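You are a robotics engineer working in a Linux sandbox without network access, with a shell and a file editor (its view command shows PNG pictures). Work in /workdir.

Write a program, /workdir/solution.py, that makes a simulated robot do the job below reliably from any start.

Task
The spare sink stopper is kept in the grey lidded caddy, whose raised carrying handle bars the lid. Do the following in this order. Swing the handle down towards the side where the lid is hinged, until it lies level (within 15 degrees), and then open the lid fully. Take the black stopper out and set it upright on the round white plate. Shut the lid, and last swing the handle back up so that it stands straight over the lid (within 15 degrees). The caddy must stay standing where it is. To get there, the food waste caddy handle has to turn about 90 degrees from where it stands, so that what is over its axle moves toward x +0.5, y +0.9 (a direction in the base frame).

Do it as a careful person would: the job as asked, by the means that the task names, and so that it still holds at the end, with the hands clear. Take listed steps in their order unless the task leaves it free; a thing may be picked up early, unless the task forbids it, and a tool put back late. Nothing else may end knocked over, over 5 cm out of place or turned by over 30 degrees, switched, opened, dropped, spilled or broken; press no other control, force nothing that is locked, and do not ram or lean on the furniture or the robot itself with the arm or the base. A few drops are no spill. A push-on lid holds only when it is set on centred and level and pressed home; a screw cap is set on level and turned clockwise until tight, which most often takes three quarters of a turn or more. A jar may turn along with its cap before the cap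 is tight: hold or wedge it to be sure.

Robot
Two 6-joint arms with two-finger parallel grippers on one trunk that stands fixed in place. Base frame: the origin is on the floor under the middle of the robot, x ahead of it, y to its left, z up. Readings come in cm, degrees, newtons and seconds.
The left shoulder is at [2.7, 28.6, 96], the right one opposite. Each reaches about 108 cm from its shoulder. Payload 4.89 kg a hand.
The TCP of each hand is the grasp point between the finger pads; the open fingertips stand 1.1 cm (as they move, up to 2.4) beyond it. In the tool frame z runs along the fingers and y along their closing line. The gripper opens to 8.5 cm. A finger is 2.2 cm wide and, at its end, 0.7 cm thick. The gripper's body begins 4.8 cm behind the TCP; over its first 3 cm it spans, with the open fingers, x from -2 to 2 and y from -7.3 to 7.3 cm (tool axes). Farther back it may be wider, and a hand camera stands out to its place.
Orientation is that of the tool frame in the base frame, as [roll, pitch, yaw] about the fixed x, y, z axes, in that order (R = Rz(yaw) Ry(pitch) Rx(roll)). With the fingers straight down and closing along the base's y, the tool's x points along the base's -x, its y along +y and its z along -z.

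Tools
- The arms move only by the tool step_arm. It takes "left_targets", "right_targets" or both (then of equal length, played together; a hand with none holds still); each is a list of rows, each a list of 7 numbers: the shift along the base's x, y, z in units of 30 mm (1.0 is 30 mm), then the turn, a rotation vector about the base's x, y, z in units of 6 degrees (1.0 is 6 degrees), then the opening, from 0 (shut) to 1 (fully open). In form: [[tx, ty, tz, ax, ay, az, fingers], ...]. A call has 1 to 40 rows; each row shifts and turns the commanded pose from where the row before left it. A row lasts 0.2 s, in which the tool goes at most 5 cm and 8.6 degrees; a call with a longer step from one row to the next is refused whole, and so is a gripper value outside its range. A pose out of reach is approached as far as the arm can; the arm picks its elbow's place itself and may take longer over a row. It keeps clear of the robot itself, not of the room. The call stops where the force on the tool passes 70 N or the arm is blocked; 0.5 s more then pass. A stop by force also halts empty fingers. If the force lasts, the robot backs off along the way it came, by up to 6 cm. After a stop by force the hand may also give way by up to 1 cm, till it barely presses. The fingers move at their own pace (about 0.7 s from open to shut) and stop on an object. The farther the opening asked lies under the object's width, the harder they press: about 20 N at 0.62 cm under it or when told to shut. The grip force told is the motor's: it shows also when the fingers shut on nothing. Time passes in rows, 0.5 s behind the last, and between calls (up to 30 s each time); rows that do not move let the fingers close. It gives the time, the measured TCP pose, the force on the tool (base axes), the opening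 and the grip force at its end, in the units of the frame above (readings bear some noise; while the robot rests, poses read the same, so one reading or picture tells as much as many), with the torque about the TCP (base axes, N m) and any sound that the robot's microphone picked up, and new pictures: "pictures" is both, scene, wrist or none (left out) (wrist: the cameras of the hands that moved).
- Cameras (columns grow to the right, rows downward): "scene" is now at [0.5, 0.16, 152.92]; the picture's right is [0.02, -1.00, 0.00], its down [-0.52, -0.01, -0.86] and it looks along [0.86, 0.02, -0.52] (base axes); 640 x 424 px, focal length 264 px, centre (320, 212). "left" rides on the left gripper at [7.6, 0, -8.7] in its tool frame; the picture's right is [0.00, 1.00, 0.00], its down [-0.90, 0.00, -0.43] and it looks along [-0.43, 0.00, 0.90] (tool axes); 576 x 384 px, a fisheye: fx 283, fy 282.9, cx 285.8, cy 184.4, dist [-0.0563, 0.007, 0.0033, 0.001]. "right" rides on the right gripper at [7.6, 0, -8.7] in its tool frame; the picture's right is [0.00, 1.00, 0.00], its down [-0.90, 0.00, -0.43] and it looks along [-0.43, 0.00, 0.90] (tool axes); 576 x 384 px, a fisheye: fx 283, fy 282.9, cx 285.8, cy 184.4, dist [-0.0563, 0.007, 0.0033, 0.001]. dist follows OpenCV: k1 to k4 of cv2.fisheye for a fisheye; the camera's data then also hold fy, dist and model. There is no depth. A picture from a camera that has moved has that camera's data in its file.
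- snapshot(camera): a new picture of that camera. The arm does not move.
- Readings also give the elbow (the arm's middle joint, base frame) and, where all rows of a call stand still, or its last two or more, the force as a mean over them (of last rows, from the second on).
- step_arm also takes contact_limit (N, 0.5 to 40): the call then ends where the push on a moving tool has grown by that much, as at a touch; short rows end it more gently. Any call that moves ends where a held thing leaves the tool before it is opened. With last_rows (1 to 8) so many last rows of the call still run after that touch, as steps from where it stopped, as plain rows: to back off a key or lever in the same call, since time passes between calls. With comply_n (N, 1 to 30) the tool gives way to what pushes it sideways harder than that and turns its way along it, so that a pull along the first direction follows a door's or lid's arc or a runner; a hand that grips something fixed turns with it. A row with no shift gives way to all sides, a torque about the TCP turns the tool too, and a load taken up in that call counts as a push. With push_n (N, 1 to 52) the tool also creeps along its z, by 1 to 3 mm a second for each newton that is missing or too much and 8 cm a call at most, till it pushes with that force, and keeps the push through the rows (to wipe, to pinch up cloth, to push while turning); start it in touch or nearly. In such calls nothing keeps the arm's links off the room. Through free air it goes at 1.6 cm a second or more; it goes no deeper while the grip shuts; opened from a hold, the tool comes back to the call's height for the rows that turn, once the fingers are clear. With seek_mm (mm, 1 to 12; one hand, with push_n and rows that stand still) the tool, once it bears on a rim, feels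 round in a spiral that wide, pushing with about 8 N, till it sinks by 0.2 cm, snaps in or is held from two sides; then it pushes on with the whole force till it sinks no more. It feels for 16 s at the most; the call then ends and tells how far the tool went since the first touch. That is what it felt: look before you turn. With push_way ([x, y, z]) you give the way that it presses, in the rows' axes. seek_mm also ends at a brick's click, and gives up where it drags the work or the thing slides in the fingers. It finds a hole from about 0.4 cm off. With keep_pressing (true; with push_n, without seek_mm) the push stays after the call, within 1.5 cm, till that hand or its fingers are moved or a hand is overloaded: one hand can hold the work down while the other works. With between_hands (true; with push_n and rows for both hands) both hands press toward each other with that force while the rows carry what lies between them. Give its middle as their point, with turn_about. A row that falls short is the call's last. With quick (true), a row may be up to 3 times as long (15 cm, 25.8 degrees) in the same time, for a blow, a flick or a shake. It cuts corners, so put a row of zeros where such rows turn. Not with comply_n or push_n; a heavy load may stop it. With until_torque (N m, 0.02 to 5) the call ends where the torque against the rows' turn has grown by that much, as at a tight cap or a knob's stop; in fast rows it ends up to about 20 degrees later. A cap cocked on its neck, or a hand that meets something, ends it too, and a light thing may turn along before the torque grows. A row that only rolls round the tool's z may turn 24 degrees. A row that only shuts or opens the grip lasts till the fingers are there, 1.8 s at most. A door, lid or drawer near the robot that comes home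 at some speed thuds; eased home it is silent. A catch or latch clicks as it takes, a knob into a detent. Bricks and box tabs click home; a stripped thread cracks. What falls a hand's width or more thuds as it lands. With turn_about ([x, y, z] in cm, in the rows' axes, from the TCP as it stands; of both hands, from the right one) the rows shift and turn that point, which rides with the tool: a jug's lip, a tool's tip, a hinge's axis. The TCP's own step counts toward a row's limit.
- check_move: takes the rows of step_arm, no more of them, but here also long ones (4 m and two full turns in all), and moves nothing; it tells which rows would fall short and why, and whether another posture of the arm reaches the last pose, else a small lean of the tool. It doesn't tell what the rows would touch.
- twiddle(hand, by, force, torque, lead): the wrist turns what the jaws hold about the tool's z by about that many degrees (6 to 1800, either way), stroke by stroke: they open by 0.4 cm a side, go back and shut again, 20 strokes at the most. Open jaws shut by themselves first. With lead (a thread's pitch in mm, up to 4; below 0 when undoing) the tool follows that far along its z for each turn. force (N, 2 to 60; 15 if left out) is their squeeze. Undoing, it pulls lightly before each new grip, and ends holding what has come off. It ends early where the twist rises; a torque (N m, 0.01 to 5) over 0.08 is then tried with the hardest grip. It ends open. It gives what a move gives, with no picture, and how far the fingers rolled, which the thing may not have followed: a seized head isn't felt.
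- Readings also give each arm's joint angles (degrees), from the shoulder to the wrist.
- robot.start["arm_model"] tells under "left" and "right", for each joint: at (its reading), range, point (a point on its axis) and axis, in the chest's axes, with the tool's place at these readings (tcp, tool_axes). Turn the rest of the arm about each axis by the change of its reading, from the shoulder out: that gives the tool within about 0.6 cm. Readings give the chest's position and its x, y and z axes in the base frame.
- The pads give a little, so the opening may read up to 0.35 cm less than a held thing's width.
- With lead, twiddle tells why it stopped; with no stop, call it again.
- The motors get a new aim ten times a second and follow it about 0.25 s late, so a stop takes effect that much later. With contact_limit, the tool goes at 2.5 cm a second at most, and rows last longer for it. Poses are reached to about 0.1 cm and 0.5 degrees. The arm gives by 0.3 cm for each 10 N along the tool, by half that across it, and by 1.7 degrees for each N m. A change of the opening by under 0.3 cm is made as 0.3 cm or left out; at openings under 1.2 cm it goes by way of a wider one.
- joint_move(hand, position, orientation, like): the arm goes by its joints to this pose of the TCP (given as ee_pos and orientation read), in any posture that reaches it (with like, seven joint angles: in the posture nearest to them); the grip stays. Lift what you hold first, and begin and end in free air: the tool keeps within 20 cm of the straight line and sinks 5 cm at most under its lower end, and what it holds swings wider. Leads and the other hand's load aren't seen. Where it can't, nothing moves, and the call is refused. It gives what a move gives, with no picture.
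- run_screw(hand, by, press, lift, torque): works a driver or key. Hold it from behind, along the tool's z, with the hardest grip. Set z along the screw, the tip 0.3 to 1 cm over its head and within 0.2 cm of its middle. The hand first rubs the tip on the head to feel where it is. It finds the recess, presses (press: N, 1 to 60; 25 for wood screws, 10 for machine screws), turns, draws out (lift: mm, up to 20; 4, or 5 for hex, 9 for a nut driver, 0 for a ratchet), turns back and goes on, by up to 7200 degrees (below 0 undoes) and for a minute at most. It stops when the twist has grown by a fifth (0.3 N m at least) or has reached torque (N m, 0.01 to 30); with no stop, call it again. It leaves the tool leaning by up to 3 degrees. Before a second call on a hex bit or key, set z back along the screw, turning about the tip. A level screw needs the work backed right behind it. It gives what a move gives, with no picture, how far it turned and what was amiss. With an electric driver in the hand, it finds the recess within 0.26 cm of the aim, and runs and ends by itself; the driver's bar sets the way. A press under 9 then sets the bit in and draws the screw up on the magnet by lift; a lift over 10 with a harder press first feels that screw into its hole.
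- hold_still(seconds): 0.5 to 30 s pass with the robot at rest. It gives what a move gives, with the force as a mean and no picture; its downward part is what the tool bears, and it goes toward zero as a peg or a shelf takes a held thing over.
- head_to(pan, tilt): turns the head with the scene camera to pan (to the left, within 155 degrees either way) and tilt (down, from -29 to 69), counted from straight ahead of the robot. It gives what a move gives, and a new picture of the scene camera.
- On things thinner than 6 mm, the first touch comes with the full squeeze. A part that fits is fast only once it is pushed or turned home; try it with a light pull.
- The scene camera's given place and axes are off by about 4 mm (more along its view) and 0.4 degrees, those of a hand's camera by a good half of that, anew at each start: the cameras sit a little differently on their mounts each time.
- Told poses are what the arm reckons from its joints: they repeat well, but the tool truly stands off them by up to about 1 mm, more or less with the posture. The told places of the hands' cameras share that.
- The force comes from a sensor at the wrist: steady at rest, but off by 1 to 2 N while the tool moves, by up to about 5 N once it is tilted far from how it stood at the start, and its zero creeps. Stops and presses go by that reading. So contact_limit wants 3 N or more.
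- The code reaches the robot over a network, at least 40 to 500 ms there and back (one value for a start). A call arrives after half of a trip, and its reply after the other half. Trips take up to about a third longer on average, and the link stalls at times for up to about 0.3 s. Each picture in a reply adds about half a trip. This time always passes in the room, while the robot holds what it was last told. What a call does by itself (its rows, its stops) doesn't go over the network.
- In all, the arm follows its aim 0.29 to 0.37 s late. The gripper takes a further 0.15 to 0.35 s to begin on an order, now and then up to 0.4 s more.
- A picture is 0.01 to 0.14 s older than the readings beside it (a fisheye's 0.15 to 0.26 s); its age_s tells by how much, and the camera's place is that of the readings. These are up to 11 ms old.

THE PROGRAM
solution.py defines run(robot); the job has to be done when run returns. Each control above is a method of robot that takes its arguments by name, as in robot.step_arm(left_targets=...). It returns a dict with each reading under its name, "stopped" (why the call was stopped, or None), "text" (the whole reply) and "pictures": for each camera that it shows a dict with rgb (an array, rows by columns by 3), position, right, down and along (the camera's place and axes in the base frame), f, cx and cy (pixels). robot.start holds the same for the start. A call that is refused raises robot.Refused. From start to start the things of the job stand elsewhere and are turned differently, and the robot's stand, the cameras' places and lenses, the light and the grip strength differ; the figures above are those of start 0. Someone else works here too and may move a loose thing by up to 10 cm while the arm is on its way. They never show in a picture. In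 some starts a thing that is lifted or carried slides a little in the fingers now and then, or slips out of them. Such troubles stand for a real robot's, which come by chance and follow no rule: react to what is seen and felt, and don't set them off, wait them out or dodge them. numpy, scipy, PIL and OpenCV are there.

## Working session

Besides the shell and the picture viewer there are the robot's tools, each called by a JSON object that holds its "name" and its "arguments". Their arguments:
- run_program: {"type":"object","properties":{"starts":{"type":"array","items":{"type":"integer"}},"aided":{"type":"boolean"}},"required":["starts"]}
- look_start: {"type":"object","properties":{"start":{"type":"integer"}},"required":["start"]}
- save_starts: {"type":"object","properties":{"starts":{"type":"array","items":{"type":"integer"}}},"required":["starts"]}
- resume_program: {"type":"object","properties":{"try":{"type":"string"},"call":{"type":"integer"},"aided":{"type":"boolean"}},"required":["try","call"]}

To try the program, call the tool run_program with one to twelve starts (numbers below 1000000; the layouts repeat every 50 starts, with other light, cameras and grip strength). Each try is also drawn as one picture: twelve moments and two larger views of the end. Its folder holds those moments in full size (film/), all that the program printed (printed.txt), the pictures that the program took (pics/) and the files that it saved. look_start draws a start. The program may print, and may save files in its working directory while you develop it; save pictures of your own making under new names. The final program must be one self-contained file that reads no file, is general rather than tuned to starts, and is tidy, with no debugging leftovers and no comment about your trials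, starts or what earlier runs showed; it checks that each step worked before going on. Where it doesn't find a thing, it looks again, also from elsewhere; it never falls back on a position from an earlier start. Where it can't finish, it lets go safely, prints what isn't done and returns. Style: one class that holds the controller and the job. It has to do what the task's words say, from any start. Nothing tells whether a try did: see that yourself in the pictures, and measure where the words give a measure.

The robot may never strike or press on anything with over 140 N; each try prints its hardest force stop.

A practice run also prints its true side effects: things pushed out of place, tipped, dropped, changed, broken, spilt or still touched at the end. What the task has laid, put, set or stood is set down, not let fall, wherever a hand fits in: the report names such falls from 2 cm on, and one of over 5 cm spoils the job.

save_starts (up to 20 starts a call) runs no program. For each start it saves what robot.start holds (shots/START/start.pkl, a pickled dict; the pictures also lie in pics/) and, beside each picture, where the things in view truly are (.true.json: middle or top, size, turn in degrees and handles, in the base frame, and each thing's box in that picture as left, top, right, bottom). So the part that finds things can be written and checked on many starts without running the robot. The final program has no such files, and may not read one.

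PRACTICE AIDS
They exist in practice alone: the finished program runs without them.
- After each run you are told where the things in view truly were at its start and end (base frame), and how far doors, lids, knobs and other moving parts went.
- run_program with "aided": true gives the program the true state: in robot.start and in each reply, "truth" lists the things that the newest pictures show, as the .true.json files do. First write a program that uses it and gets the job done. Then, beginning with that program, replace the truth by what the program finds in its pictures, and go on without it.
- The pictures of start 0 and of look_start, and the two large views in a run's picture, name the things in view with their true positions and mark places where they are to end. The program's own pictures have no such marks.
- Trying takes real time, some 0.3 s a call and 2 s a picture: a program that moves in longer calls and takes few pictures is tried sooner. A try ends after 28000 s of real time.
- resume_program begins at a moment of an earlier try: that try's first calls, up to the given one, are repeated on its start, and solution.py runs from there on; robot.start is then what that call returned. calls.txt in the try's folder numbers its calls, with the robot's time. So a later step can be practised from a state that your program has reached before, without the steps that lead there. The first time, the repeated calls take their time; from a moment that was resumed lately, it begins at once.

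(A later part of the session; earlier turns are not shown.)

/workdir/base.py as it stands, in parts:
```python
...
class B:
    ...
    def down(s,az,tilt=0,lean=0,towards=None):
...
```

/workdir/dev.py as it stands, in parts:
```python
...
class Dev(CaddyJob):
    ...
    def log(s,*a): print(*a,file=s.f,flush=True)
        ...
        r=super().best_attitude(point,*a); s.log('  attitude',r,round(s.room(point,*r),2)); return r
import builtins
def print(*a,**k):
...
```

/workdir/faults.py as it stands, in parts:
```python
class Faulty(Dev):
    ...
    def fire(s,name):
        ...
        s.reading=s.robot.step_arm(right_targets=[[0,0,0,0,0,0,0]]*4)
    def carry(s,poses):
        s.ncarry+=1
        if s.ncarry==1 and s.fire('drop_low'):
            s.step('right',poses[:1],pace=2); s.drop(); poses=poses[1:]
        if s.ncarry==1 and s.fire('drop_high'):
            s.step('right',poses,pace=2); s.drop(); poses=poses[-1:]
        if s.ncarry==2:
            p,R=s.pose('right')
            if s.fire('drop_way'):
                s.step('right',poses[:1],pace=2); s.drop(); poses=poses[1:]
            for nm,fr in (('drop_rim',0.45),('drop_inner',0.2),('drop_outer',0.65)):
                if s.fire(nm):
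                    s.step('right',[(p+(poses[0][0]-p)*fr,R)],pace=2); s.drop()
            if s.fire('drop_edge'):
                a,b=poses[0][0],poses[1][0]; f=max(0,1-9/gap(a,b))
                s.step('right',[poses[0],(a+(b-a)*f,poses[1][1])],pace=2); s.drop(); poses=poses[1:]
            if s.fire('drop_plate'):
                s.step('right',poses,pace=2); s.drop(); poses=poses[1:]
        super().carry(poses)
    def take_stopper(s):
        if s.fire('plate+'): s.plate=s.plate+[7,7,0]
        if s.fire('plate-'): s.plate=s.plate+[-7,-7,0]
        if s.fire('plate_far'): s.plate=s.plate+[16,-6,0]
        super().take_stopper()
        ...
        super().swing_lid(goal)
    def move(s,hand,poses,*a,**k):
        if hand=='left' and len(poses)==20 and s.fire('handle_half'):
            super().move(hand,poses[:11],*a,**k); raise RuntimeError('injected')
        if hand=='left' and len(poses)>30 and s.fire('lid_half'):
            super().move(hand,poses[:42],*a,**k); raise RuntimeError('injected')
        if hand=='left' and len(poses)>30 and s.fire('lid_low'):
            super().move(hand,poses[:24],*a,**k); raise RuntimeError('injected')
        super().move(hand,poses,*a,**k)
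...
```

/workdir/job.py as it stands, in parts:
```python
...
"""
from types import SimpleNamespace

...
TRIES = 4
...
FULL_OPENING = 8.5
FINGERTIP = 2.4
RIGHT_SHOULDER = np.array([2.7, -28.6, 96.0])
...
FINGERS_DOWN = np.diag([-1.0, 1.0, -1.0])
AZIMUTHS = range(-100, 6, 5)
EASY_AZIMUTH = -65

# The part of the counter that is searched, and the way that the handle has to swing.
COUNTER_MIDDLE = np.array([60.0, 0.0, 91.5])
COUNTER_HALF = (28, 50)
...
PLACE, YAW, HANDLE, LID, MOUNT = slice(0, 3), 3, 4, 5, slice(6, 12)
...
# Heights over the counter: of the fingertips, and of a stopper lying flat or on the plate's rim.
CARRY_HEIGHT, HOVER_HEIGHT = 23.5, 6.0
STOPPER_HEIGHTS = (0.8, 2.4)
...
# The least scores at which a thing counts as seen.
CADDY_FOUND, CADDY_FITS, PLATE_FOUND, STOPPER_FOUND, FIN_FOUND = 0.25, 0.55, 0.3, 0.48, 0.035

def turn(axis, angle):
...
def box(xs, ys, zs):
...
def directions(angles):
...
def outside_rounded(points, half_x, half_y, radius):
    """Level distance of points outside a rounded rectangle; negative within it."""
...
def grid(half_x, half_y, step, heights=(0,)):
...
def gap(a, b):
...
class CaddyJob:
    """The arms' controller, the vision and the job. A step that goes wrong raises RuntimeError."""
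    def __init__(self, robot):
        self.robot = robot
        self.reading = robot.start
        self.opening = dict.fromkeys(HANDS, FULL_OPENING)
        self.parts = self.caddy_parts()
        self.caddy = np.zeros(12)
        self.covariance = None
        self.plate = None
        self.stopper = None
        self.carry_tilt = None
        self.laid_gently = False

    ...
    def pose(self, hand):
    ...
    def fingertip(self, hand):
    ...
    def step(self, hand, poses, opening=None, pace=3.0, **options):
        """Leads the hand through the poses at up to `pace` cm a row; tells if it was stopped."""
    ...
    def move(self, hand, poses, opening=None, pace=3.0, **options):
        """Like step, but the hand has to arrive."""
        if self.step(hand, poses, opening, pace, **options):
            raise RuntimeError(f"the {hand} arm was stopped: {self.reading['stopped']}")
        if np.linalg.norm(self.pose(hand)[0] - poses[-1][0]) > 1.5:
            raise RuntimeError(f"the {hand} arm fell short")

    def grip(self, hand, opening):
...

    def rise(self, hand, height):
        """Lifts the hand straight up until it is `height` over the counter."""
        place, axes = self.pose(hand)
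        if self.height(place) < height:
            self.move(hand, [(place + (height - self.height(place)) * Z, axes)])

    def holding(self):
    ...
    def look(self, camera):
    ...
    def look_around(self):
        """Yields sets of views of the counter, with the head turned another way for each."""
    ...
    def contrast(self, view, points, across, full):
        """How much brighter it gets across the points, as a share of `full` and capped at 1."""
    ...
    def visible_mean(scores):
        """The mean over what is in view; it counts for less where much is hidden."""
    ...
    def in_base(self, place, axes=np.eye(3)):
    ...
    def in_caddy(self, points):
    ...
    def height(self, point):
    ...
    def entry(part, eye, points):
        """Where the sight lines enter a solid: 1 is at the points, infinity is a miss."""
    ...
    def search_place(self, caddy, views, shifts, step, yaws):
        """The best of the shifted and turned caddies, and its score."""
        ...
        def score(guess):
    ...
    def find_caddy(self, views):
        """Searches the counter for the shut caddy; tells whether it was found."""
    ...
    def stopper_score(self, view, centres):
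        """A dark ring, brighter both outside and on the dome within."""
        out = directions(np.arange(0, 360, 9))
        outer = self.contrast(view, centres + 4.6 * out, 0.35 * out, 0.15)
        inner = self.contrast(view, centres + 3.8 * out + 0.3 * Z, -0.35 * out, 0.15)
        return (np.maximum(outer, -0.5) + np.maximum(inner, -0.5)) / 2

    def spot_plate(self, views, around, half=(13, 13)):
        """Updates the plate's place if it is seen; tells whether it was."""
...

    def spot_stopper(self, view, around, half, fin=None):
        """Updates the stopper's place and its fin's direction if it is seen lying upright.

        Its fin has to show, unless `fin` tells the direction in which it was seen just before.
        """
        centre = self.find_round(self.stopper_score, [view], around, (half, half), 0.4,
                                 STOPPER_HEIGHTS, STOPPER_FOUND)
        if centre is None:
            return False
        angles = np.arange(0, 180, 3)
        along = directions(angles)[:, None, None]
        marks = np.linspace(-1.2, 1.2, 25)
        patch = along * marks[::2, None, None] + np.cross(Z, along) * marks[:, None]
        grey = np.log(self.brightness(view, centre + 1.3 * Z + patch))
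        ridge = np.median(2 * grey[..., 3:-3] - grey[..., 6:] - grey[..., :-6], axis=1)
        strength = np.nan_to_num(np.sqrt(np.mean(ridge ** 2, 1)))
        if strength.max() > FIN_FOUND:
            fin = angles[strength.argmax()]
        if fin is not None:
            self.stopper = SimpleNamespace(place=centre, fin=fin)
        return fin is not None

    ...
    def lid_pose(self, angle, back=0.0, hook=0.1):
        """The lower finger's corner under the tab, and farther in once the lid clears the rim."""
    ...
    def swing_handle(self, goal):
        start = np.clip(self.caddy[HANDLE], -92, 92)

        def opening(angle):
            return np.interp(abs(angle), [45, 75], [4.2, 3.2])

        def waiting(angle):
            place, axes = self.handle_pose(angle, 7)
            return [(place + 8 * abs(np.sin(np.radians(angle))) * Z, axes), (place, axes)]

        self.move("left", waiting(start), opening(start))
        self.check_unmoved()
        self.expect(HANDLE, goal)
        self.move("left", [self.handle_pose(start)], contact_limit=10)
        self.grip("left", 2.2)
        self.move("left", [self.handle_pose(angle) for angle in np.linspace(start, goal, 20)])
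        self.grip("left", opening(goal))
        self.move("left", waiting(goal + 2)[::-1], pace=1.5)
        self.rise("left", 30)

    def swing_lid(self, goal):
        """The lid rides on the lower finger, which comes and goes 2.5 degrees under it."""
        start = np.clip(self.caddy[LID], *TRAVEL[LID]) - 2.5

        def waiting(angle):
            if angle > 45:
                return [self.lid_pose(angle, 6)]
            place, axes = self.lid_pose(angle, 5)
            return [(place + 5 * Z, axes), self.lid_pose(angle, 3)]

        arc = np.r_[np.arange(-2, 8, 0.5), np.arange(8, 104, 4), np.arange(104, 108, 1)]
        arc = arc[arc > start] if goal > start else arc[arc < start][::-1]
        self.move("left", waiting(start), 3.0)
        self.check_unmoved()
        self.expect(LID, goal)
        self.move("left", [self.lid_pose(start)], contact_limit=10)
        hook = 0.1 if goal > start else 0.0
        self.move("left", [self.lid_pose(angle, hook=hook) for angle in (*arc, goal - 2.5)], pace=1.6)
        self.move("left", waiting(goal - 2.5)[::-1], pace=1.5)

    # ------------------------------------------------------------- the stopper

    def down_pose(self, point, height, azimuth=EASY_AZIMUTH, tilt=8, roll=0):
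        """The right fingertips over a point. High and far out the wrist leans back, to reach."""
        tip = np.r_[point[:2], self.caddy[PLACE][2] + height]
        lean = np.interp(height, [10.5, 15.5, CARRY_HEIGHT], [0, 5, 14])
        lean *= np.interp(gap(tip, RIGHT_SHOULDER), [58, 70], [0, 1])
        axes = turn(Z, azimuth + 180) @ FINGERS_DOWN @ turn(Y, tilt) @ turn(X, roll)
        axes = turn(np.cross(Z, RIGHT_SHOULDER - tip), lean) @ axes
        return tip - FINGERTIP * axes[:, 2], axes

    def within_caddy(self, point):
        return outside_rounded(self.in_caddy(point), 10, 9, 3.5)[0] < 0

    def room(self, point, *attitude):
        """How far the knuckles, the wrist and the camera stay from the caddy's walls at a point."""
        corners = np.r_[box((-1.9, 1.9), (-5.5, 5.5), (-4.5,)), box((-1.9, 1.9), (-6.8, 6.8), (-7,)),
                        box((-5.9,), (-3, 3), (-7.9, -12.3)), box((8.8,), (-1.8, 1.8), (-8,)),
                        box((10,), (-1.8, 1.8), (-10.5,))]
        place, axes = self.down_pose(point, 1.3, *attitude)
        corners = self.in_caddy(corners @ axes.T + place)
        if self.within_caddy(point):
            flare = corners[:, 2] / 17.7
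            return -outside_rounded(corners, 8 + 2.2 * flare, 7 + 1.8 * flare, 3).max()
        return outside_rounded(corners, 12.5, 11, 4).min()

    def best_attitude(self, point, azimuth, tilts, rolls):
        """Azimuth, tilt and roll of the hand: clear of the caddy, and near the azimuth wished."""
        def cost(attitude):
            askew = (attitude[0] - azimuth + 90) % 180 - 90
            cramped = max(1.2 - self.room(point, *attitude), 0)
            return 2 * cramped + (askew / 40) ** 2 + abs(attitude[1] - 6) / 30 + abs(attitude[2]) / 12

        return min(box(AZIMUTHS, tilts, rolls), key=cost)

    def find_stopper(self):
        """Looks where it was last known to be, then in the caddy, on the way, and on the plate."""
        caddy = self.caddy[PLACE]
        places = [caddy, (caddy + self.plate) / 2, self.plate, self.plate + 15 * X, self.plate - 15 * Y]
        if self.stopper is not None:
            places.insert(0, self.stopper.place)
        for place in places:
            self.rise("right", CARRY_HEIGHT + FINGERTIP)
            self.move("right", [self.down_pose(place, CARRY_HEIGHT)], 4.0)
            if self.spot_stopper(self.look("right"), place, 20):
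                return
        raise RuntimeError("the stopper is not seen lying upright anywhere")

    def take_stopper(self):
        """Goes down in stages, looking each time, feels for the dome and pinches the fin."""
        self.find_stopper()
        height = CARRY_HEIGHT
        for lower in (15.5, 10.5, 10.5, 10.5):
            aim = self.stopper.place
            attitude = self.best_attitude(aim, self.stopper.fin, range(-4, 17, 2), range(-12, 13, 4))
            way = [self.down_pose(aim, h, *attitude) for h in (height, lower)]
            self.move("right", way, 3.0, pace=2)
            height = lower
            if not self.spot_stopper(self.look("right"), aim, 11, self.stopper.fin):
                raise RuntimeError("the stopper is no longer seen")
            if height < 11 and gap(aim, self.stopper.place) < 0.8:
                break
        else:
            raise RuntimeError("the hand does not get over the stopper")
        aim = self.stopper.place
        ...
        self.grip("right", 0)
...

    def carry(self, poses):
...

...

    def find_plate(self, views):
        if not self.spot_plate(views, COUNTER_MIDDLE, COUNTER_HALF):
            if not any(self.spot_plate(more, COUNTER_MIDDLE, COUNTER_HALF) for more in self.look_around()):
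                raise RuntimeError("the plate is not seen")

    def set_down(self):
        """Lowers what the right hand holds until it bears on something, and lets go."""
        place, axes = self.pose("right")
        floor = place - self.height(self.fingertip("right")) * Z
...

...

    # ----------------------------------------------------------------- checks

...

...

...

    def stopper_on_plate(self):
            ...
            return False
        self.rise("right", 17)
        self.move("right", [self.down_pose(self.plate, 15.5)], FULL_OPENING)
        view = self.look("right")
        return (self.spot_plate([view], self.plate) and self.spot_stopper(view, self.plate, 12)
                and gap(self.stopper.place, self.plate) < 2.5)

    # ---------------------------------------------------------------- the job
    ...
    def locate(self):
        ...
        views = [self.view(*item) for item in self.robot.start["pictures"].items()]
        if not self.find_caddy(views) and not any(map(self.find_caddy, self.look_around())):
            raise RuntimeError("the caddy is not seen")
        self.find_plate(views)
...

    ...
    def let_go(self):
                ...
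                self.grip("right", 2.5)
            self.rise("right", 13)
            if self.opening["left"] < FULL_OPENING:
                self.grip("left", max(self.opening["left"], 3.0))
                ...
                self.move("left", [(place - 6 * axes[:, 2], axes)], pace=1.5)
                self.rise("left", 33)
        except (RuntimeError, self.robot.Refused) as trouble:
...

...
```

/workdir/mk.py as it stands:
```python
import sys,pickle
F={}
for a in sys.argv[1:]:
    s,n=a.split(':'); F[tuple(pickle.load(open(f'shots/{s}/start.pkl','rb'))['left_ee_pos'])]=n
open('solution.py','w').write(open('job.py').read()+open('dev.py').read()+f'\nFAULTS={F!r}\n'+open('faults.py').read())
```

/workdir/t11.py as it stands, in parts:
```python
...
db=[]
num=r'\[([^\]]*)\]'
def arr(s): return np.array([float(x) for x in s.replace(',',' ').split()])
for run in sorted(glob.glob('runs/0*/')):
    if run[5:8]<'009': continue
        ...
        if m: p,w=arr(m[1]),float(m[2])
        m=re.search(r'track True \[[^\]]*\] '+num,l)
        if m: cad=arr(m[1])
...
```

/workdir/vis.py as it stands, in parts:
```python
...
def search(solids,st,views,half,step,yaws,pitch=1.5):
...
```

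```bash
cd /workdir; cat > t15.py <<'E'
from job import *
import pickle,types
from scipy.optimize import least_squares
np.set_printoptions(suppress=True,precision=2,linewidth=200)
st=pickle.load(open('shots/0/start.pkl','rb')); m=st['arm_model']['right']
idx=[0,1,3,4,5,6]; at=np.array(m['at'])[idx]; P=np.array(m['point'])[idx]+[0,0,96]; A=np.array(m['axis'])[idx]; rng=np.array(m['range'])[idx]
def fk(q):
    p=np.array(m['tcp'])+[0,0,96]; R=np.array(m['tool_axes']).T
    for k in range(5,-1,-1):
        T=turn(A[k],q[k]-at[k]); p=P[k]+T@(p-P[k]); R=T@R
    return p,R
def ik(p,R):
    def f(q):
        a,B=fk(q); return np.r_[a-p,Rotation.from_matrix(B@R.T).as_rotvec(degrees=True)*2]
    r=least_squares(f,[35,35,45,90,95,-90],bounds=rng.T); return np.linalg.norm(r.fun),r.x
if __name__=='__main__':
    J=CaddyJob(types.SimpleNamespace(start=st))
    for cx,cy in ((67,15),(67,10),(62,15),(57,5)):
        J.caddy[:6]=[cx,cy,91.5,-30,94,108]
        for off in ((0,0),(3,0),(0,3),(2.5,2.5),(-3,0),(0,-3)):
          for fin in (90,165):
            pt=np.array([cx+off[0],cy+off[1],92.3]); att=J.best_attitude(pt,fin,range(-4,17,2),range(-12,13,4))
            res=[]
            for h,lean in ((10.5,0),(15.5,5),(15.5,8),(23.5,14),(23.5,18),(23.5,22)):
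                tip=np.r_[pt[:2],91.5+h]; ax=turn(Z,att[0]+180)@FINGERS_DOWN@turn(Y,att[1])@turn(X,att[2]); ax=turn(np.cross(Z,RIGHT_SHOULDER-tip),lean)@ax
                e,q=ik(tip-2.4*ax[:,2],ax); res.append(f'{q[2]:3.0f}' if e<0.05 else f'!{e:.1f}')
            print((cx,cy),off,fin,att,round(J.room(pt,*att),2),round(gap(pt,RIGHT_SHOULDER)),res)
E
python t15.py
```

```text
(67, 15) (0, 0) 90 [-70.   4.   0.] 1.22 78 [' 22', ' 24', ' 33', ' 27', ' 37', ' 45']
(67, 15) (0, 0) 165 [-30.   6.   0.] 1.26 78 [' 32', ' 34', ' 40', ' 36', ' 44', ' 51']
(67, 15) (3, 0) 90 [-75.   4.   8.] 0.86 80 [' 31', ' 33', ' 40', ' 35', ' 43', ' 50']
(67, 15) (3, 0) 165 [ 5. 16.  0.] 1.39 80 [' 47', ' 48', ' 53', ' 49', ' 55', ' 60']
(67, 15) (0, 3) 90 [-75.  -4.   8.] 0.73 79 [' 40', ' 41', ' 47', ' 43', ' 50', ' 56']
(67, 15) (0, 3) 165 [ 0.  6. 12.] 1.17 79 [' 47', ' 48', ' 53', ' 49', ' 55', ' 61']
(67, 15) (2.5, 2.5) 90 [-75.  -4.  12.] 0.65 81 [' 41', ' 43', ' 48', ' 45', ' 51', ' 57']
(67, 15) (2.5, 2.5) 165 [ 0. 16. 12.] 1.29 81 [' 54', ' 55', ' 59', ' 56', ' 61', ' 66']
(67, 15) (-3, 0) 90 [-65.   0.  -8.] 1.14 75 [' 13', ' 15', ' 27', ' 19', ' 31', ' 41']
(67, 15) (-3, 0) 165 [-30.  -2.  -8.] 1.24 75 ['  8', ' 12', ' 25', ' 16', ' 30', ' 39']
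(67, 15) (0, -3) 90 [-70.  16.  -4.] 1.41 76 ['!0.4', '!0.2', ' 20', '  6', ' 26', ' 36']
(67, 15) (0, -3) 165 [-40.  16. -12.] 1.19 76 ['!0.4', '!0.2', ' 20', '  6', ' 25', ' 35']
(67, 10) (0, 0) 90 [-70.   4.   0.] 1.22 75 [' 39', ' 40', ' 46', ' 41', ' 48', ' 55']
(67, 10) (0, 0) 165 [-30.   6.   0.] 1.26 75 [' 46', ' 47', ' 52', ' 48', ' 54', ' 60']
(67, 10) (3, 0) 90 [-75.   4.   8.] 0.86 78 [' 45', ' 46', ' 51', ' 47', ' 54', ' 59']
(67, 10) (3, 0) 165 [ 5. 16.  0.] 1.39 78 [' 57', ' 58', ' 62', ' 59', ' 64', ' 68']
(67, 10) (0, 3) 90 [-75.  -4.   8.] 0.73 77 [' 51', ' 52', ' 57', ' 53', ' 59', ' 64']
(67, 10) (0, 3) 165 [ 0.  6. 12.] 1.17 77 [' 57', ' 57', ' 61', ' 58', ' 64', ' 68']
(67, 10) (2.5, 2.5) 90 [-75.  -4.  12.] 0.65 78 [' 52', ' 53', ' 58', ' 55', ' 60', ' 65']
(67, 10) (2.5, 2.5) 165 [ 0. 16. 12.] 1.29 78 [' 63', ' 64', ' 67', ' 64', ' 69', ' 73']
(67, 10) (-3, 0) 90 [-65.   0.  -8.] 1.14 72 [' 34', ' 35', ' 41', ' 36', ' 44', ' 51']
(67, 10) (-3, 0) 165 [-30.  -2.  -8.] 1.24 72 [' 33', ' 34', ' 40', ' 34', ' 43', ' 50']
(67, 10) (0, -3) 90 [-70.  16.  -4.] 1.41 73 [' 31', ' 31', ' 38', ' 32', ' 41', ' 48']
(67, 10) (0, -3) 165 [-40.  16. -12.] 1.19 73 [' 31', ' 32', ' 38', ' 33', ' 41', ' 48']
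(62, 15) (0, 0) 90 [-70.   4.   0.] 1.22 74 [' 39', ' 40', ' 46', ' 41', ' 49', ' 55']
(62, 15) (0, 0) 165 [-30.   6.   0.] 1.26 74 [' 46', ' 46', ' 51', ' 47', ' 54', ' 60']
(62, 15) (3, 0) 90 [-75.   4.   8.] 0.86 76 [' 45', ' 46', ' 51', ' 47', ' 54', ' 59']
(62, 15) (3, 0) 165 [ 5. 16.  0.] 1.39 76 [' 57', ' 58', ' 62', ' 59', ' 64', ' 68']
(62, 15) (0, 3) 90 [-75.  -4.   8.] 0.73 75 [' 51', ' 52', ' 57', ' 53', ' 59', ' 64']
(62, 15) (0, 3) 165 [ 0.  6. 12.] 1.17 75 [' 57', ' 58', ' 62', ' 59', ' 64', ' 69']
(62, 15) (2.5, 2.5) 90 [-75.  -4.  12.] 0.65 77 [' 53', ' 54', ' 58', ' 55', ' 60', ' 65']
(62, 15) (2.5, 2.5) 165 [ 0. 16. 12.] 1.29 77 [' 63', ' 64', ' 68', ' 65', ' 69', ' 73']
(62, 15) (-3, 0) 90 [-65.   0.  -8.] 1.14 71 [' 35', ' 36', ' 42', ' 36', ' 44', ' 51']
(62, 15) (-3, 0) 165 [-30.  -2.  -8.] 1.24 71 [' 33', ' 34', ' 40', ' 35', ' 43', ' 50']
(62, 15) (0, -3) 90 [-70.  16.  -4.] 1.41 72 [' 30', ' 30', ' 37', ' 31', ' 40', ' 47']
(62, 15) (0, -3) 165 [-40.  16. -12.] 1.19 72 [' 29', ' 30', ' 37', ' 31', ' 39', ' 47']
(57, 5) (0, 0) 90 [-70.   4.   0.] 1.22 64 [' 69', ' 69', ' 72', ' 68', ' 73', ' 77']
(57, 5) (0, 0) 165 [-30.   6.   0.] 1.26 64 [' 73', ' 73', ' 76', ' 72', ' 77', ' 81']
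(57, 5) (3, 0) 90 [-75.   4.   8.] 0.86 66 [' 73', ' 73', ' 76', ' 72', ' 77', ' 81']
(57, 5) (3, 0) 165 [ 5. 16.  0.] 1.39 66 [' 81', ' 81', ' 84', ' 81', ' 85', ' 89']
(57, 5) (0, 3) 90 [-75.  -4.   8.] 0.73 65 [' 77', ' 77', ' 80', ' 77', ' 81', ' 85']
(57, 5) (0, 3) 165 [ 0.  6. 12.] 1.17 65 [' 81', ' 81', ' 84', ' 81', ' 85', ' 89']
(57, 5) (2.5, 2.5) 90 [-75.  -4.  12.] 0.65 67 [' 78', ' 78', ' 81', ' 78', ' 82', ' 86']
(57, 5) (2.5, 2.5) 165 [ 0. 16. 12.] 1.29 67 [' 86', ' 86', ' 89', ' 86', ' 89', ' 93']
(57, 5) (-3, 0) 90 [-65.   0.  -8.] 1.14 61 [' 66', ' 66', ' 69', ' 65', ' 70', ' 74']
(57, 5) (-3, 0) 165 [-30.  -2.  -8.] 1.24 61 [' 66', ' 65', ' 69', ' 64', ' 69', ' 74']
(57, 5) (0, -3) 90 [-70.  16.  -4.] 1.41 62 [' 64', ' 64', ' 67', ' 63', ' 67', ' 72']
(57, 5) (0, -3) 165 [-40.  16. -12.] 1.19 62 [' 65', ' 64', ' 68', ' 63', ' 68', ' 72']
```

```bash
cd /workdir; cat > t16.py <<'E'
import glob,re,numpy as np
from job import *
num=r'\[([^\]]*)\]'
def arr(s): return np.array([float(x) for x in s.replace(',',' ').split()])
out=[]
for run in sorted(glob.glob('runs/0*/')):
    if run[5:8]<'009': continue
    hook={'009':0.1,'010':-0.1}.get(run[5:8],0.0)
    L=open(run+'log.txt').read().split('\n'); last=None
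    for i,l in enumerate(L):
        m=re.search(r'track True \[[^\]]*\] '+num+' err '+num+r' true (\S+) (\S+) '+num,l)
        if m: last=m
        if 'left n=40' in l and last and float(last[4])>100:
            m2=re.search(r'p='+num,L[i+1]); p=arr(m2[1]); piv=arr(last[5])
            rel=(p-piv)@turn(Z,-30)
            out.append((round(rel[1],2),round(rel[2],2),round(hook+arr(last[2])[1],2),hook,run[5:-1],'A' if 'heard' in l else '','B' if 'heard' in L[i+1] else '','C' if 'heard' in L[i+2] else ''))
for o in sorted(out): print(*o)
E
python t16.py
```

```text
-12.08 3.49 -0.19 0.0 012_start19   
-12.08 3.54 -0.14 -0.1 010_start21   
-12.05 3.69 -0.13 -0.1 010_start27 A  
-12.04 3.49 -0.18 -0.1 010_start19   
-12.04 3.65 -0.13 0.0 011_start2   
-12.0 3.7 -0.12 0.0 011_start5   
-12.0 3.86 -0.11 0.0 013_start5   
-11.99 3.39 -0.12 -0.1 010_start26   
-11.99 3.59 -0.05 -0.1 010_start24   
-11.97 3.68 -0.11 0.0 011_start7   
-11.96 3.53 -0.09 -0.1 010_start23   
-11.96 3.67 -0.08 0.0 012_start13   
-11.95 3.61 -0.07 0.0 013_start22   
-11.94 3.63 -0.04 0.0 013_start11   
-11.94 3.75 -0.04 0.0 012_start17   
-11.92 3.59 -0.07 0.0 011_start9   
-11.92 3.75 -0.04 -0.1 010_start20   
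-11.91 3.72 0.0 0.1 009_start7   
-11.9 3.85 0.0 0.1 009_start5   
-11.88 3.72 -0.03 0.0 011_start4   
-11.88 3.72 0.03 0.1 009_start17   
-11.87 3.61 0.02 0.0 012_start24   
-11.87 3.74 -0.02 0.1 009_start11   
-11.86 3.67 -0.05 0.0 011_start11   
-11.85 3.41 0.04 -0.1 010_start28   
-11.84 3.47 -0.03 0.0 013_start14   
-11.84 3.47 0.03 -0.1 010_start25   
-11.83 3.62 0.1 0.0 011_start12   
-11.81 3.59 0.06 0.1 009_start13   
-11.79 3.63 0.07 -0.1 010_start29   
-11.78 3.84 0.12 0.1 009_start10   
-11.77 3.74 0.08 0.0 012_start20   
-11.77 3.79 0.11 -0.1 010_start16   
-11.74 3.48 0.1 -0.1 010_start31   
-11.74 3.6 0.11 0.1 009_start14   
-11.74 3.68 0.09 0.0 011_start8   
-11.73 3.57 0.15 0.1 009_start15   
-11.72 3.75 0.21 0.1 009_start8   
-11.7 3.5 0.16 0.0 011_start1   
-11.7 3.59 0.16 0.0 012_start4 A  
-11.69 3.51 0.17 0.0 013_start25 A  
-11.68 3.71 0.12 0.0 012_start18   
-11.68 3.72 0.15 0.0 013_start4   
-11.67 3.74 0.21 0.1 009_start12   
-11.64 3.82 0.21 0.1 009_start18  B 
-11.6 3.84 0.28 0.0 011_start6   
-11.59 3.89 0.33 0.1 009_start16  B 
```

```bash
cd /workdir; cp job.py job_v3.py; python - <<'E'
s=open('job.py').read()
def rep(a,b):
    global s
    assert s.count(a)==1,(a,s.count(a)); s=s.replace(a,b)
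a=s.index('    # ------------------------------------------------------------- the stopper')
b=s.index('    # ----------------------------------------------------------------- checks')
s=s[:a]+'''    # ------------------------------------------------------------- the stopper

    def down_pose(self, point, height, attitude=None):
        """The right fingertips over a point. High up the wrist leans back, to stay in reach."""
        azimuth, tilt, roll = self.attitude if attitude is None else attitude
        tip = np.r_[point[:2], self.caddy[PLACE][2] + height]
        lean = np.interp(height, [LOW, HALFWAY, HIGH], [0, 5, 14])
        axes = turn(Z, azimuth + 180) @ FINGERS_DOWN @ turn(Y, tilt) @ turn(X, roll)
        axes = turn(np.cross(Z, RIGHT_SHOULDER - tip), lean) @ axes
        return tip - FINGERTIP * axes[:, 2], axes

    def lead_right(self, poses, opening=None, pace=2.0):
        """Moves the right hand; what it holds has to stay in it."""
        held = self.holding()
        try:
            self.move("right", poses, opening, pace)
        finally:
            if held:
                self.stopper.place = self.fingertip("right")
                if not self.holding():
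                    raise RuntimeError("the stopper slipped out of the fingers")

    def draw_up(self, top):
        """Draws the right fingertips straight up to a height, unless they are higher."""
        tip = self.fingertip("right")
        heights = [h for h in (LOW, HALFWAY, HIGH) if self.height(tip) + 1 < h <= top]
        if heights:
            self.lead_right([self.down_pose(tip, height) for height in heights])

    def hover(self, point, height, opening):
        """Brings the empty right hand over a point, for its camera to look down."""
        self.draw_up(height)
        self.attitude = EASY_ATTITUDE
        self.lead_right([self.down_pose(point, height)], opening, pace=3)

    def within_caddy(self, point):
        return outside_rounded(self.in_caddy(point), 10, 9, 3.5)[0] < 0

    def room(self, point, attitude):
        """How far the knuckles, the wrist and the camera stay from the caddy's walls at a point."""
        corners = np.r_[box((-1.9, 1.9), (-5.5, 5.5), (-4.5,)), box((-1.9, 1.9), (-6.8, 6.8), (-7,)),
                        box((-5.9,), (-3, 3), (-7.9, -12.3)), box((8.8,), (-1.8, 1.8), (-8,)),
                        box((10,), (-1.8, 1.8), (-10.5,))]
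        place, axes = self.down_pose(point, 1.3, attitude)
        corners = self.in_caddy(corners @ axes.T + place)
        if self.within_caddy(point):
            flare = corners[:, 2] / 17.7
            return -outside_rounded(corners, 8 + 2.2 * flare, 7 + 1.8 * flare, 3).max()
        return outside_rounded(corners, 12.5, 11, 4).min()

    def choose_attitude(self, point, azimuth, tilts, rolls):
        """Takes the attitude that keeps the hand clear of the caddy and near the azimuth wished."""
        def cost(attitude):
            askew = (attitude[0] - azimuth + 90) % 180 - 90
            cramped = max(1.2 - self.room(point, attitude), 0)
            return 2 * cramped + (askew / 40) ** 2 + abs(attitude[1] - 6) / 30 + abs(attitude[2]) / 12

        self.attitude = min(box(AZIMUTHS, tilts, rolls), key=cost)

    def find_stopper(self):
        """Looks where it was last known to be, then in the caddy, on the way, and on the plate."""
        caddy = self.caddy[PLACE]
        places = [caddy, (caddy + self.plate) / 2, self.plate]
        if self.stopper is not None and not self.within_caddy(self.stopper.place):
            places.insert(0, self.stopper.place)
        for place in places:
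            self.hover(place, HIGH, 4.0)
            if self.spot_stopper(place, 18):
                return
        raise RuntimeError("the stopper is not seen lying upright anywhere")

    def take_stopper(self):
        """Goes down in stages, looking each time, feels for the dome and pinches the fin."""
        self.find_stopper()
        for upper, lower in ((HIGH, HALFWAY), (HALFWAY, LOW), (LOW, LOW), (LOW, LOW)):
            aim = self.stopper.place
            self.choose_attitude(aim, self.stopper.fin, range(-4, 17, 2), range(-12, 13, 4))
            self.lead_right([self.down_pose(aim, upper), self.down_pose(aim, lower)], 3.0)
            if not self.spot_stopper(aim, 11, self.stopper.fin):
                raise RuntimeError("the stopper is no longer seen")
            if lower == LOW and gap(aim, self.stopper.place) < 0.8:
                break
        else:
            raise RuntimeError("the hand does not get over the stopper")
        self.touch_down(self.stopper.place)
        self.grip("right", 0)
        self.laid_gently = False
        if not self.holding():
            raise RuntimeError("the fingers missed the stopper's fin")
        self.draw_up(HIGH if self.within_caddy(aim) else LOW)

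    def touch_down(self, point):
        """Lowers the right hand at a point, slowly at the end, until it bears on something."""
        if not self.step("right", [self.down_pose(point, 4.5)], contact_limit=6):
            self.step("right", [self.down_pose(point, 0.4)], pace=0.3, contact_limit=4)

    def carry_to_plate(self):
        """Brings the stopper low over the plate, wherever that is seen to be by then."""
        for _ in range(TRIES):
            aim, tip, way = self.plate, self.fingertip("right"), []
            self.choose_attitude(aim, EASY_ATTITUDE[0], self.attitude[1:2], (0,))
            if self.within_caddy(tip):
                way.append(self.down_pose(tip + (aim - tip) * min(21 / gap(aim, tip), 1), HIGH))
            self.lead_right(way + [self.down_pose(aim, HOVER)])
            self.confirm_plate()
            if gap(aim, self.plate) < 1.5:
                self.lead_right([self.down_pose(self.plate, HOVER)])
                return
        raise RuntimeError("the hand does not get over the plate")

    def confirm_plate(self):
        """Looks for the plate under the right hand; from higher up and all round if need be."""
        if not self.spot_plate([self.look("right")], self.plate):
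            self.draw_up(HIGH)
            self.find_plate([self.look("right")])

    def set_down(self):
        self.touch_down(self.fingertip("right"))
        self.laid_gently = self.holding()
        self.grip("right", 2.5)
        self.stopper.place = self.fingertip("right")

    def fetch_stopper(self):
        self.move("left", [self.in_base([-29, 10, 40.5], turn(Y, -25) @ FINGERS_DOWN)])
        self.take_stopper()
        self.carry_to_plate()
        self.set_down()

'''+s[b:]
rep('''        self.rise("right", 17)
        self.move("right", [self.down_pose(self.plate, 15.5)], FULL_OPENING)
        view = self.look("right")
        return (self.spot_plate([view], self.plate) and self.spot_stopper(view, self.plate, 12)
                and gap(self.stopper.place, self.plate) < 2.5)
''','''        self.hover(self.plate, HALFWAY, FULL_OPENING)
        self.confirm_plate()
        return self.spot_stopper(self.plate, 12) and gap(self.stopper.place, self.plate) < 2.5
''')
rep('''        self.rise("right", CARRY_HEIGHT + FINGERTIP)
''','''        self.draw_up(HIGH)
''')
rep('''            self.rise("right", 13)
''','''            self.draw_up(HIGH)
''')
rep('''    def rise(self, hand, height):
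        """Lifts the hand straight up until it is `height` over the counter."""
        place, axes = self.pose(hand)
        if self.height(place) < height:
            self.move(hand, [(place + (height - self.height(place)) * Z, axes)])
''','''    def lift_left(self, height):
        """Lifts the left hand straight up until it is `height` over the counter."""
        place, axes = self.pose("left")
        if self.height(place) < height:
            self.move("left", [(place + (height - self.height(place)) * Z, axes)])
''')
rep('self.rise("left", 30)','self.lift_left(30)')
rep('self.rise("left", 33)','self.lift_left(33)')
rep('CARRY_HEIGHT, HOVER_HEIGHT = 23.5, 6.0','HOVER, LOW, HALFWAY, HIGH = 6.0, 10.5, 15.5, 23.5')
rep('''AZIMUTHS = range(-100, 6, 5)
EASY_AZIMUTH = -65
''','''
# The right hand's attitude is its azimuth, tilt and roll from pointing straight down.
AZIMUTHS = range(-100, 6, 5)
EASY_ATTITUDE = (-65, 8, 0)
''')
rep('''        self.carry_tilt = None
''','''        self.attitude = EASY_ATTITUDE
''')
rep('''    def spot_stopper(self, view, around, half, fin=None):
        """Updates the stopper's place and its fin's direction if it is seen lying upright.

        Its fin has to show, unless `fin` tells the direction in which it was seen just before.
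        """
''','''    def spot_stopper(self, around, half, fin=None):
        """Updates the stopper's place and its fin's direction if the right camera sees it upright.

        Its fin has to show, unless `fin` tells the direction in which it was seen just before.
        """
        view = self.look("right")
''')
rep('''        """A dark ring, brighter both outside and on the dome within."""
        out = directions(np.arange(0, 360, 9))
        outer = self.contrast(view, centres + 4.6 * out, 0.35 * out, 0.15)
''','''        """A dark ring, much brighter outside and a little brighter on the dome within."""
        out = directions(np.arange(0, 360, 9))
        outer = self.contrast(view, centres + 4.6 * out, 0.4 * out, 0.4)
''')
rep('(np.maximum(outer, -0.5) + np.maximum(inner, -0.5)) / 2','0.75 * np.maximum(outer, -0.5) + 0.25 * np.maximum(inner, -0.5)')
rep('0.3, 0.48, 0.035','0.3, 0.42, 0.035')
rep('else 0.0\n','else -0.05\n')
rep('''    def spot_stopper(''','''    def find_plate(self, views):
        """Searches the counter for the plate, in these views and then all round."""
        for pictures in chain([views], self.look_around()):
            if self.spot_plate(pictures, COUNTER_MIDDLE, COUNTER_HALF):
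                return
        raise RuntimeError("the plate is not seen")

    def spot_stopper(''')
rep('''from types import''','''from itertools import chain
from types import''')
rep('''        if not self.find_caddy(views) and not any(map(self.find_caddy, self.look_around())):
''','''        if not any(map(self.find_caddy, chain([views], self.look_around()))):
''')
open('job.py','w').write(s)
E
python -m pyflakes job.py 2>&1; grep -n "CARRY_HEIGHT\|self.rise\|carry_tilt" job.py; awk 'length>100' job.py
```

```text
python3.13: No module named pyflakes
                    met = self.entry(other, (eye - at) @ turned, (points + 0.03 * normals - at) @ turned)
        peak = offsets + np.clip((before - after) / np.minimum(before - 2 * here + after, -1e-6), -1, 1) / 4
        moved, there = self.search_place(self.caddy, views, grid(12, 12, 0.8), 0.8, range(-12, 13, 6))
        guess, _ = self.search_place(guess, views, grid(*COUNTER_HALF, 1.2), 1.2, range(-60, 61, 10))
            scores = np.mean([self.visible_mean(score(view, centres[:, None])) for view in views], 0)
        self.move("left", [self.lid_pose(angle, hook=hook) for angle in (*arc, goal - 2.5)], pace=1.6)
        corners = np.r_[box((-1.9, 1.9), (-5.5, 5.5), (-4.5,)), box((-1.9, 1.9), (-6.8, 6.8), (-7,)),
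            return 2 * cramped + (askew / 40) ** 2 + abs(attitude[1] - 6) / 30 + abs(attitude[2]) / 12
```

```bash
cd /workdir; python - <<'E'
s=open('job.py').read()
def rep(a,b):
    global s
    assert s.count(a)==1,(a,s.count(a)); s=s.replace(a,b)
a=s.index('    def lead_right('); b=s.index('    def draw_up(')
s=s[:a]+s[b:]
rep('''        """Like step, but the hand has to arrive."""
        if self.step(hand, poses, opening, pace, **options):
''','''        """Like step, but the hand has to arrive, and with what it holds."""
        held = self.holding()
        stopped = self.step(hand, poses, opening, pace, **options)
        if held and not self.holding():
            self.stopper.place = self.fingertip("right")
            raise RuntimeError("the stopper slipped out of the fingers")
        if stopped:
''')
rep('self.lead_right([self.down_pose(tip, height) for height in heights])','self.move("right", [self.down_pose(tip, height) for height in heights], pace=2)')
rep('self.lead_right([self.down_pose(point, height)], opening, pace=3)','self.move("right", [self.down_pose(point, height)], opening)')
rep('self.lead_right([self.down_pose(aim, upper), self.down_pose(aim, lower)], 3.0)','self.move("right", [self.down_pose(aim, upper), self.down_pose(aim, lower)], 3.0, 2)')
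rep('''            self.move("right", [self.down_pose(aim, upper), self.down_pose(aim, lower)], 3.0, 2)''','''            self.move("right", [self.down_pose(aim, height) for height in stage], 3.0, pace=2)''')
rep('for upper, lower in ((HIGH','for stage in ((HIGH')
rep('if lower == LOW and','if LOW in stage and')
rep('self.lead_right(way + [self.down_pose(aim, HOVER)])','self.move("right", way + [self.down_pose(aim, HOVER)], pace=2)')
rep('self.lead_right([self.down_pose(self.plate, HOVER)])','self.move("right", [self.down_pose(self.plate, HOVER)])')
rep('''                    met = self.entry(other, (eye - at) @ turned, (points + 0.03 * normals - at) @ turned)
''','''                    beside = points + 0.03 * normals
                    met = self.entry(other, (eye - at) @ turned, (beside - at) @ turned)
''')
rep('''        peak = offsets + np.clip((before - after) / np.minimum(before - 2 * here + after, -1e-6), -1, 1) / 4
''','''        bend = np.minimum(before - 2 * here + after, -1e-6)
        peak = offsets + np.clip((before - after) / bend, -1, 1) / 4
''')
rep('''        moved, there = self.search_place(self.caddy, views, grid(12, 12, 0.8), 0.8, range(-12, 13, 6))
''','''        moved, there = self.search_place(
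            self.caddy, views, grid(12, 12, 0.8), 0.8, range(-12, 13, 6))
''')
rep('''        guess, _ = self.search_place(guess, views, grid(*COUNTER_HALF, 1.2), 1.2, range(-60, 61, 10))
''','''        counter = grid(*COUNTER_HALF, 1.2)
        guess, _ = self.search_place(guess, views, counter, 1.2, range(-60, 61, 10))
''')
rep('''            scores = np.mean([self.visible_mean(score(view, centres[:, None])) for view in views], 0)
            centre = centres[scores.argmax()]
        return centre if scores.max() > least else None
''','''            scores = sum(self.visible_mean(score(view, centres[:, None])) for view in views)
            centre = centres[scores.argmax()]
        return centre if scores.max() / len(views) > least else None
''')
rep('''        self.move("left", [self.lid_pose(angle, hook=hook) for angle in (*arc, goal - 2.5)], pace=1.6)
''','''        way = [self.lid_pose(angle, hook=hook) for angle in (*arc, goal - 2.5)]
        self.move("left", way, pace=1.6)
''')
rep('''        corners = np.r_[box((-1.9, 1.9), (-5.5, 5.5), (-4.5,)), box((-1.9, 1.9), (-6.8, 6.8), (-7,)),
                        box((-5.9,), (-3, 3), (-7.9, -12.3)), box((8.8,), (-1.8, 1.8), (-8,)),
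                        box((10,), (-1.8, 1.8), (-10.5,))]
''','''        corners = np.r_[box((-1.9, 1.9), (-5.5, 5.5), (-4.5,)),
                        box((-1.9, 1.9), (-6.8, 6.8), (-7,)),
                        box((-5.9,), (-3, 3), (-7.9, -12.3)),
                        box((8.8,), (-1.8, 1.8), (-8,)), box((10,), (-1.8, 1.8), (-10.5,))]
''')
rep('''            return 2 * cramped + (askew / 40) ** 2 + abs(attitude[1] - 6) / 30 + abs(attitude[2]) / 12
''','''            slanted = abs(attitude[1] - 6) / 30 + abs(attitude[2]) / 12
            return 2 * cramped + (askew / 40) ** 2 + slanted
''')
open('job.py','w').write(s)
d=open('dev.py').read()
a=d.index('    def best_attitude'); b=d.index('import builtins')
d=d[:a]+'''    def choose_attitude(s,point,*a):
        super().choose_attitude(point,*a); s.log('  attitude',s.attitude,round(s.room(point,s.attitude),2))
'''+d[b:]
open('dev.py','w').write(d)
f=open('faults.py').read()
f=f.replace("    def carry(s,poses):\n        s.ncarry+=1\n","    def carry(s,poses,*A,**K):\n        s.ncarry+=1\n        if not s.armed: return super().move('right',poses,*A,**K)\n")
f=f.replace("        super().carry(poses)\n","        if not s.armed: s.reading=dict(s.reading,right_grip_width=0.4)\n        super().move('right',poses,*A,**K)\n")
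f=f.replace("    def move(s,hand,poses,*a,**k):\n","    def move(s,hand,poses,*a,**k):\n        if hand=='right' and s.holding(): return s.carry(poses,*a,**k)\n")
f=f.replace("    def take_stopper(s):\n","""    def touch_down(s,point):
        if not s.holding():
            for nm,o in (('miss_a',(3,0,0)),('miss_b',(-1,-3,0))):
                if s.fire(nm): point=point+o
        elif s.fire('set_off'):
            point=point+(4,3,0)
        elif s.fire('set_far'):
            point=point+(3,-7,0)
        super().touch_down(point)
    def take_stopper(s):
""")
open('faults.py','w').write(f)
E
awk 'length>100' job.py; python mk.py 12:miss_a 22:miss_b 10:drop_inner 28:drop_outer 25:drop_edge 17:set_off 3:set_far 6:plate+ 20:plate_far 1:drop_low; python -c "import solution"
```

```text
(no output)
```

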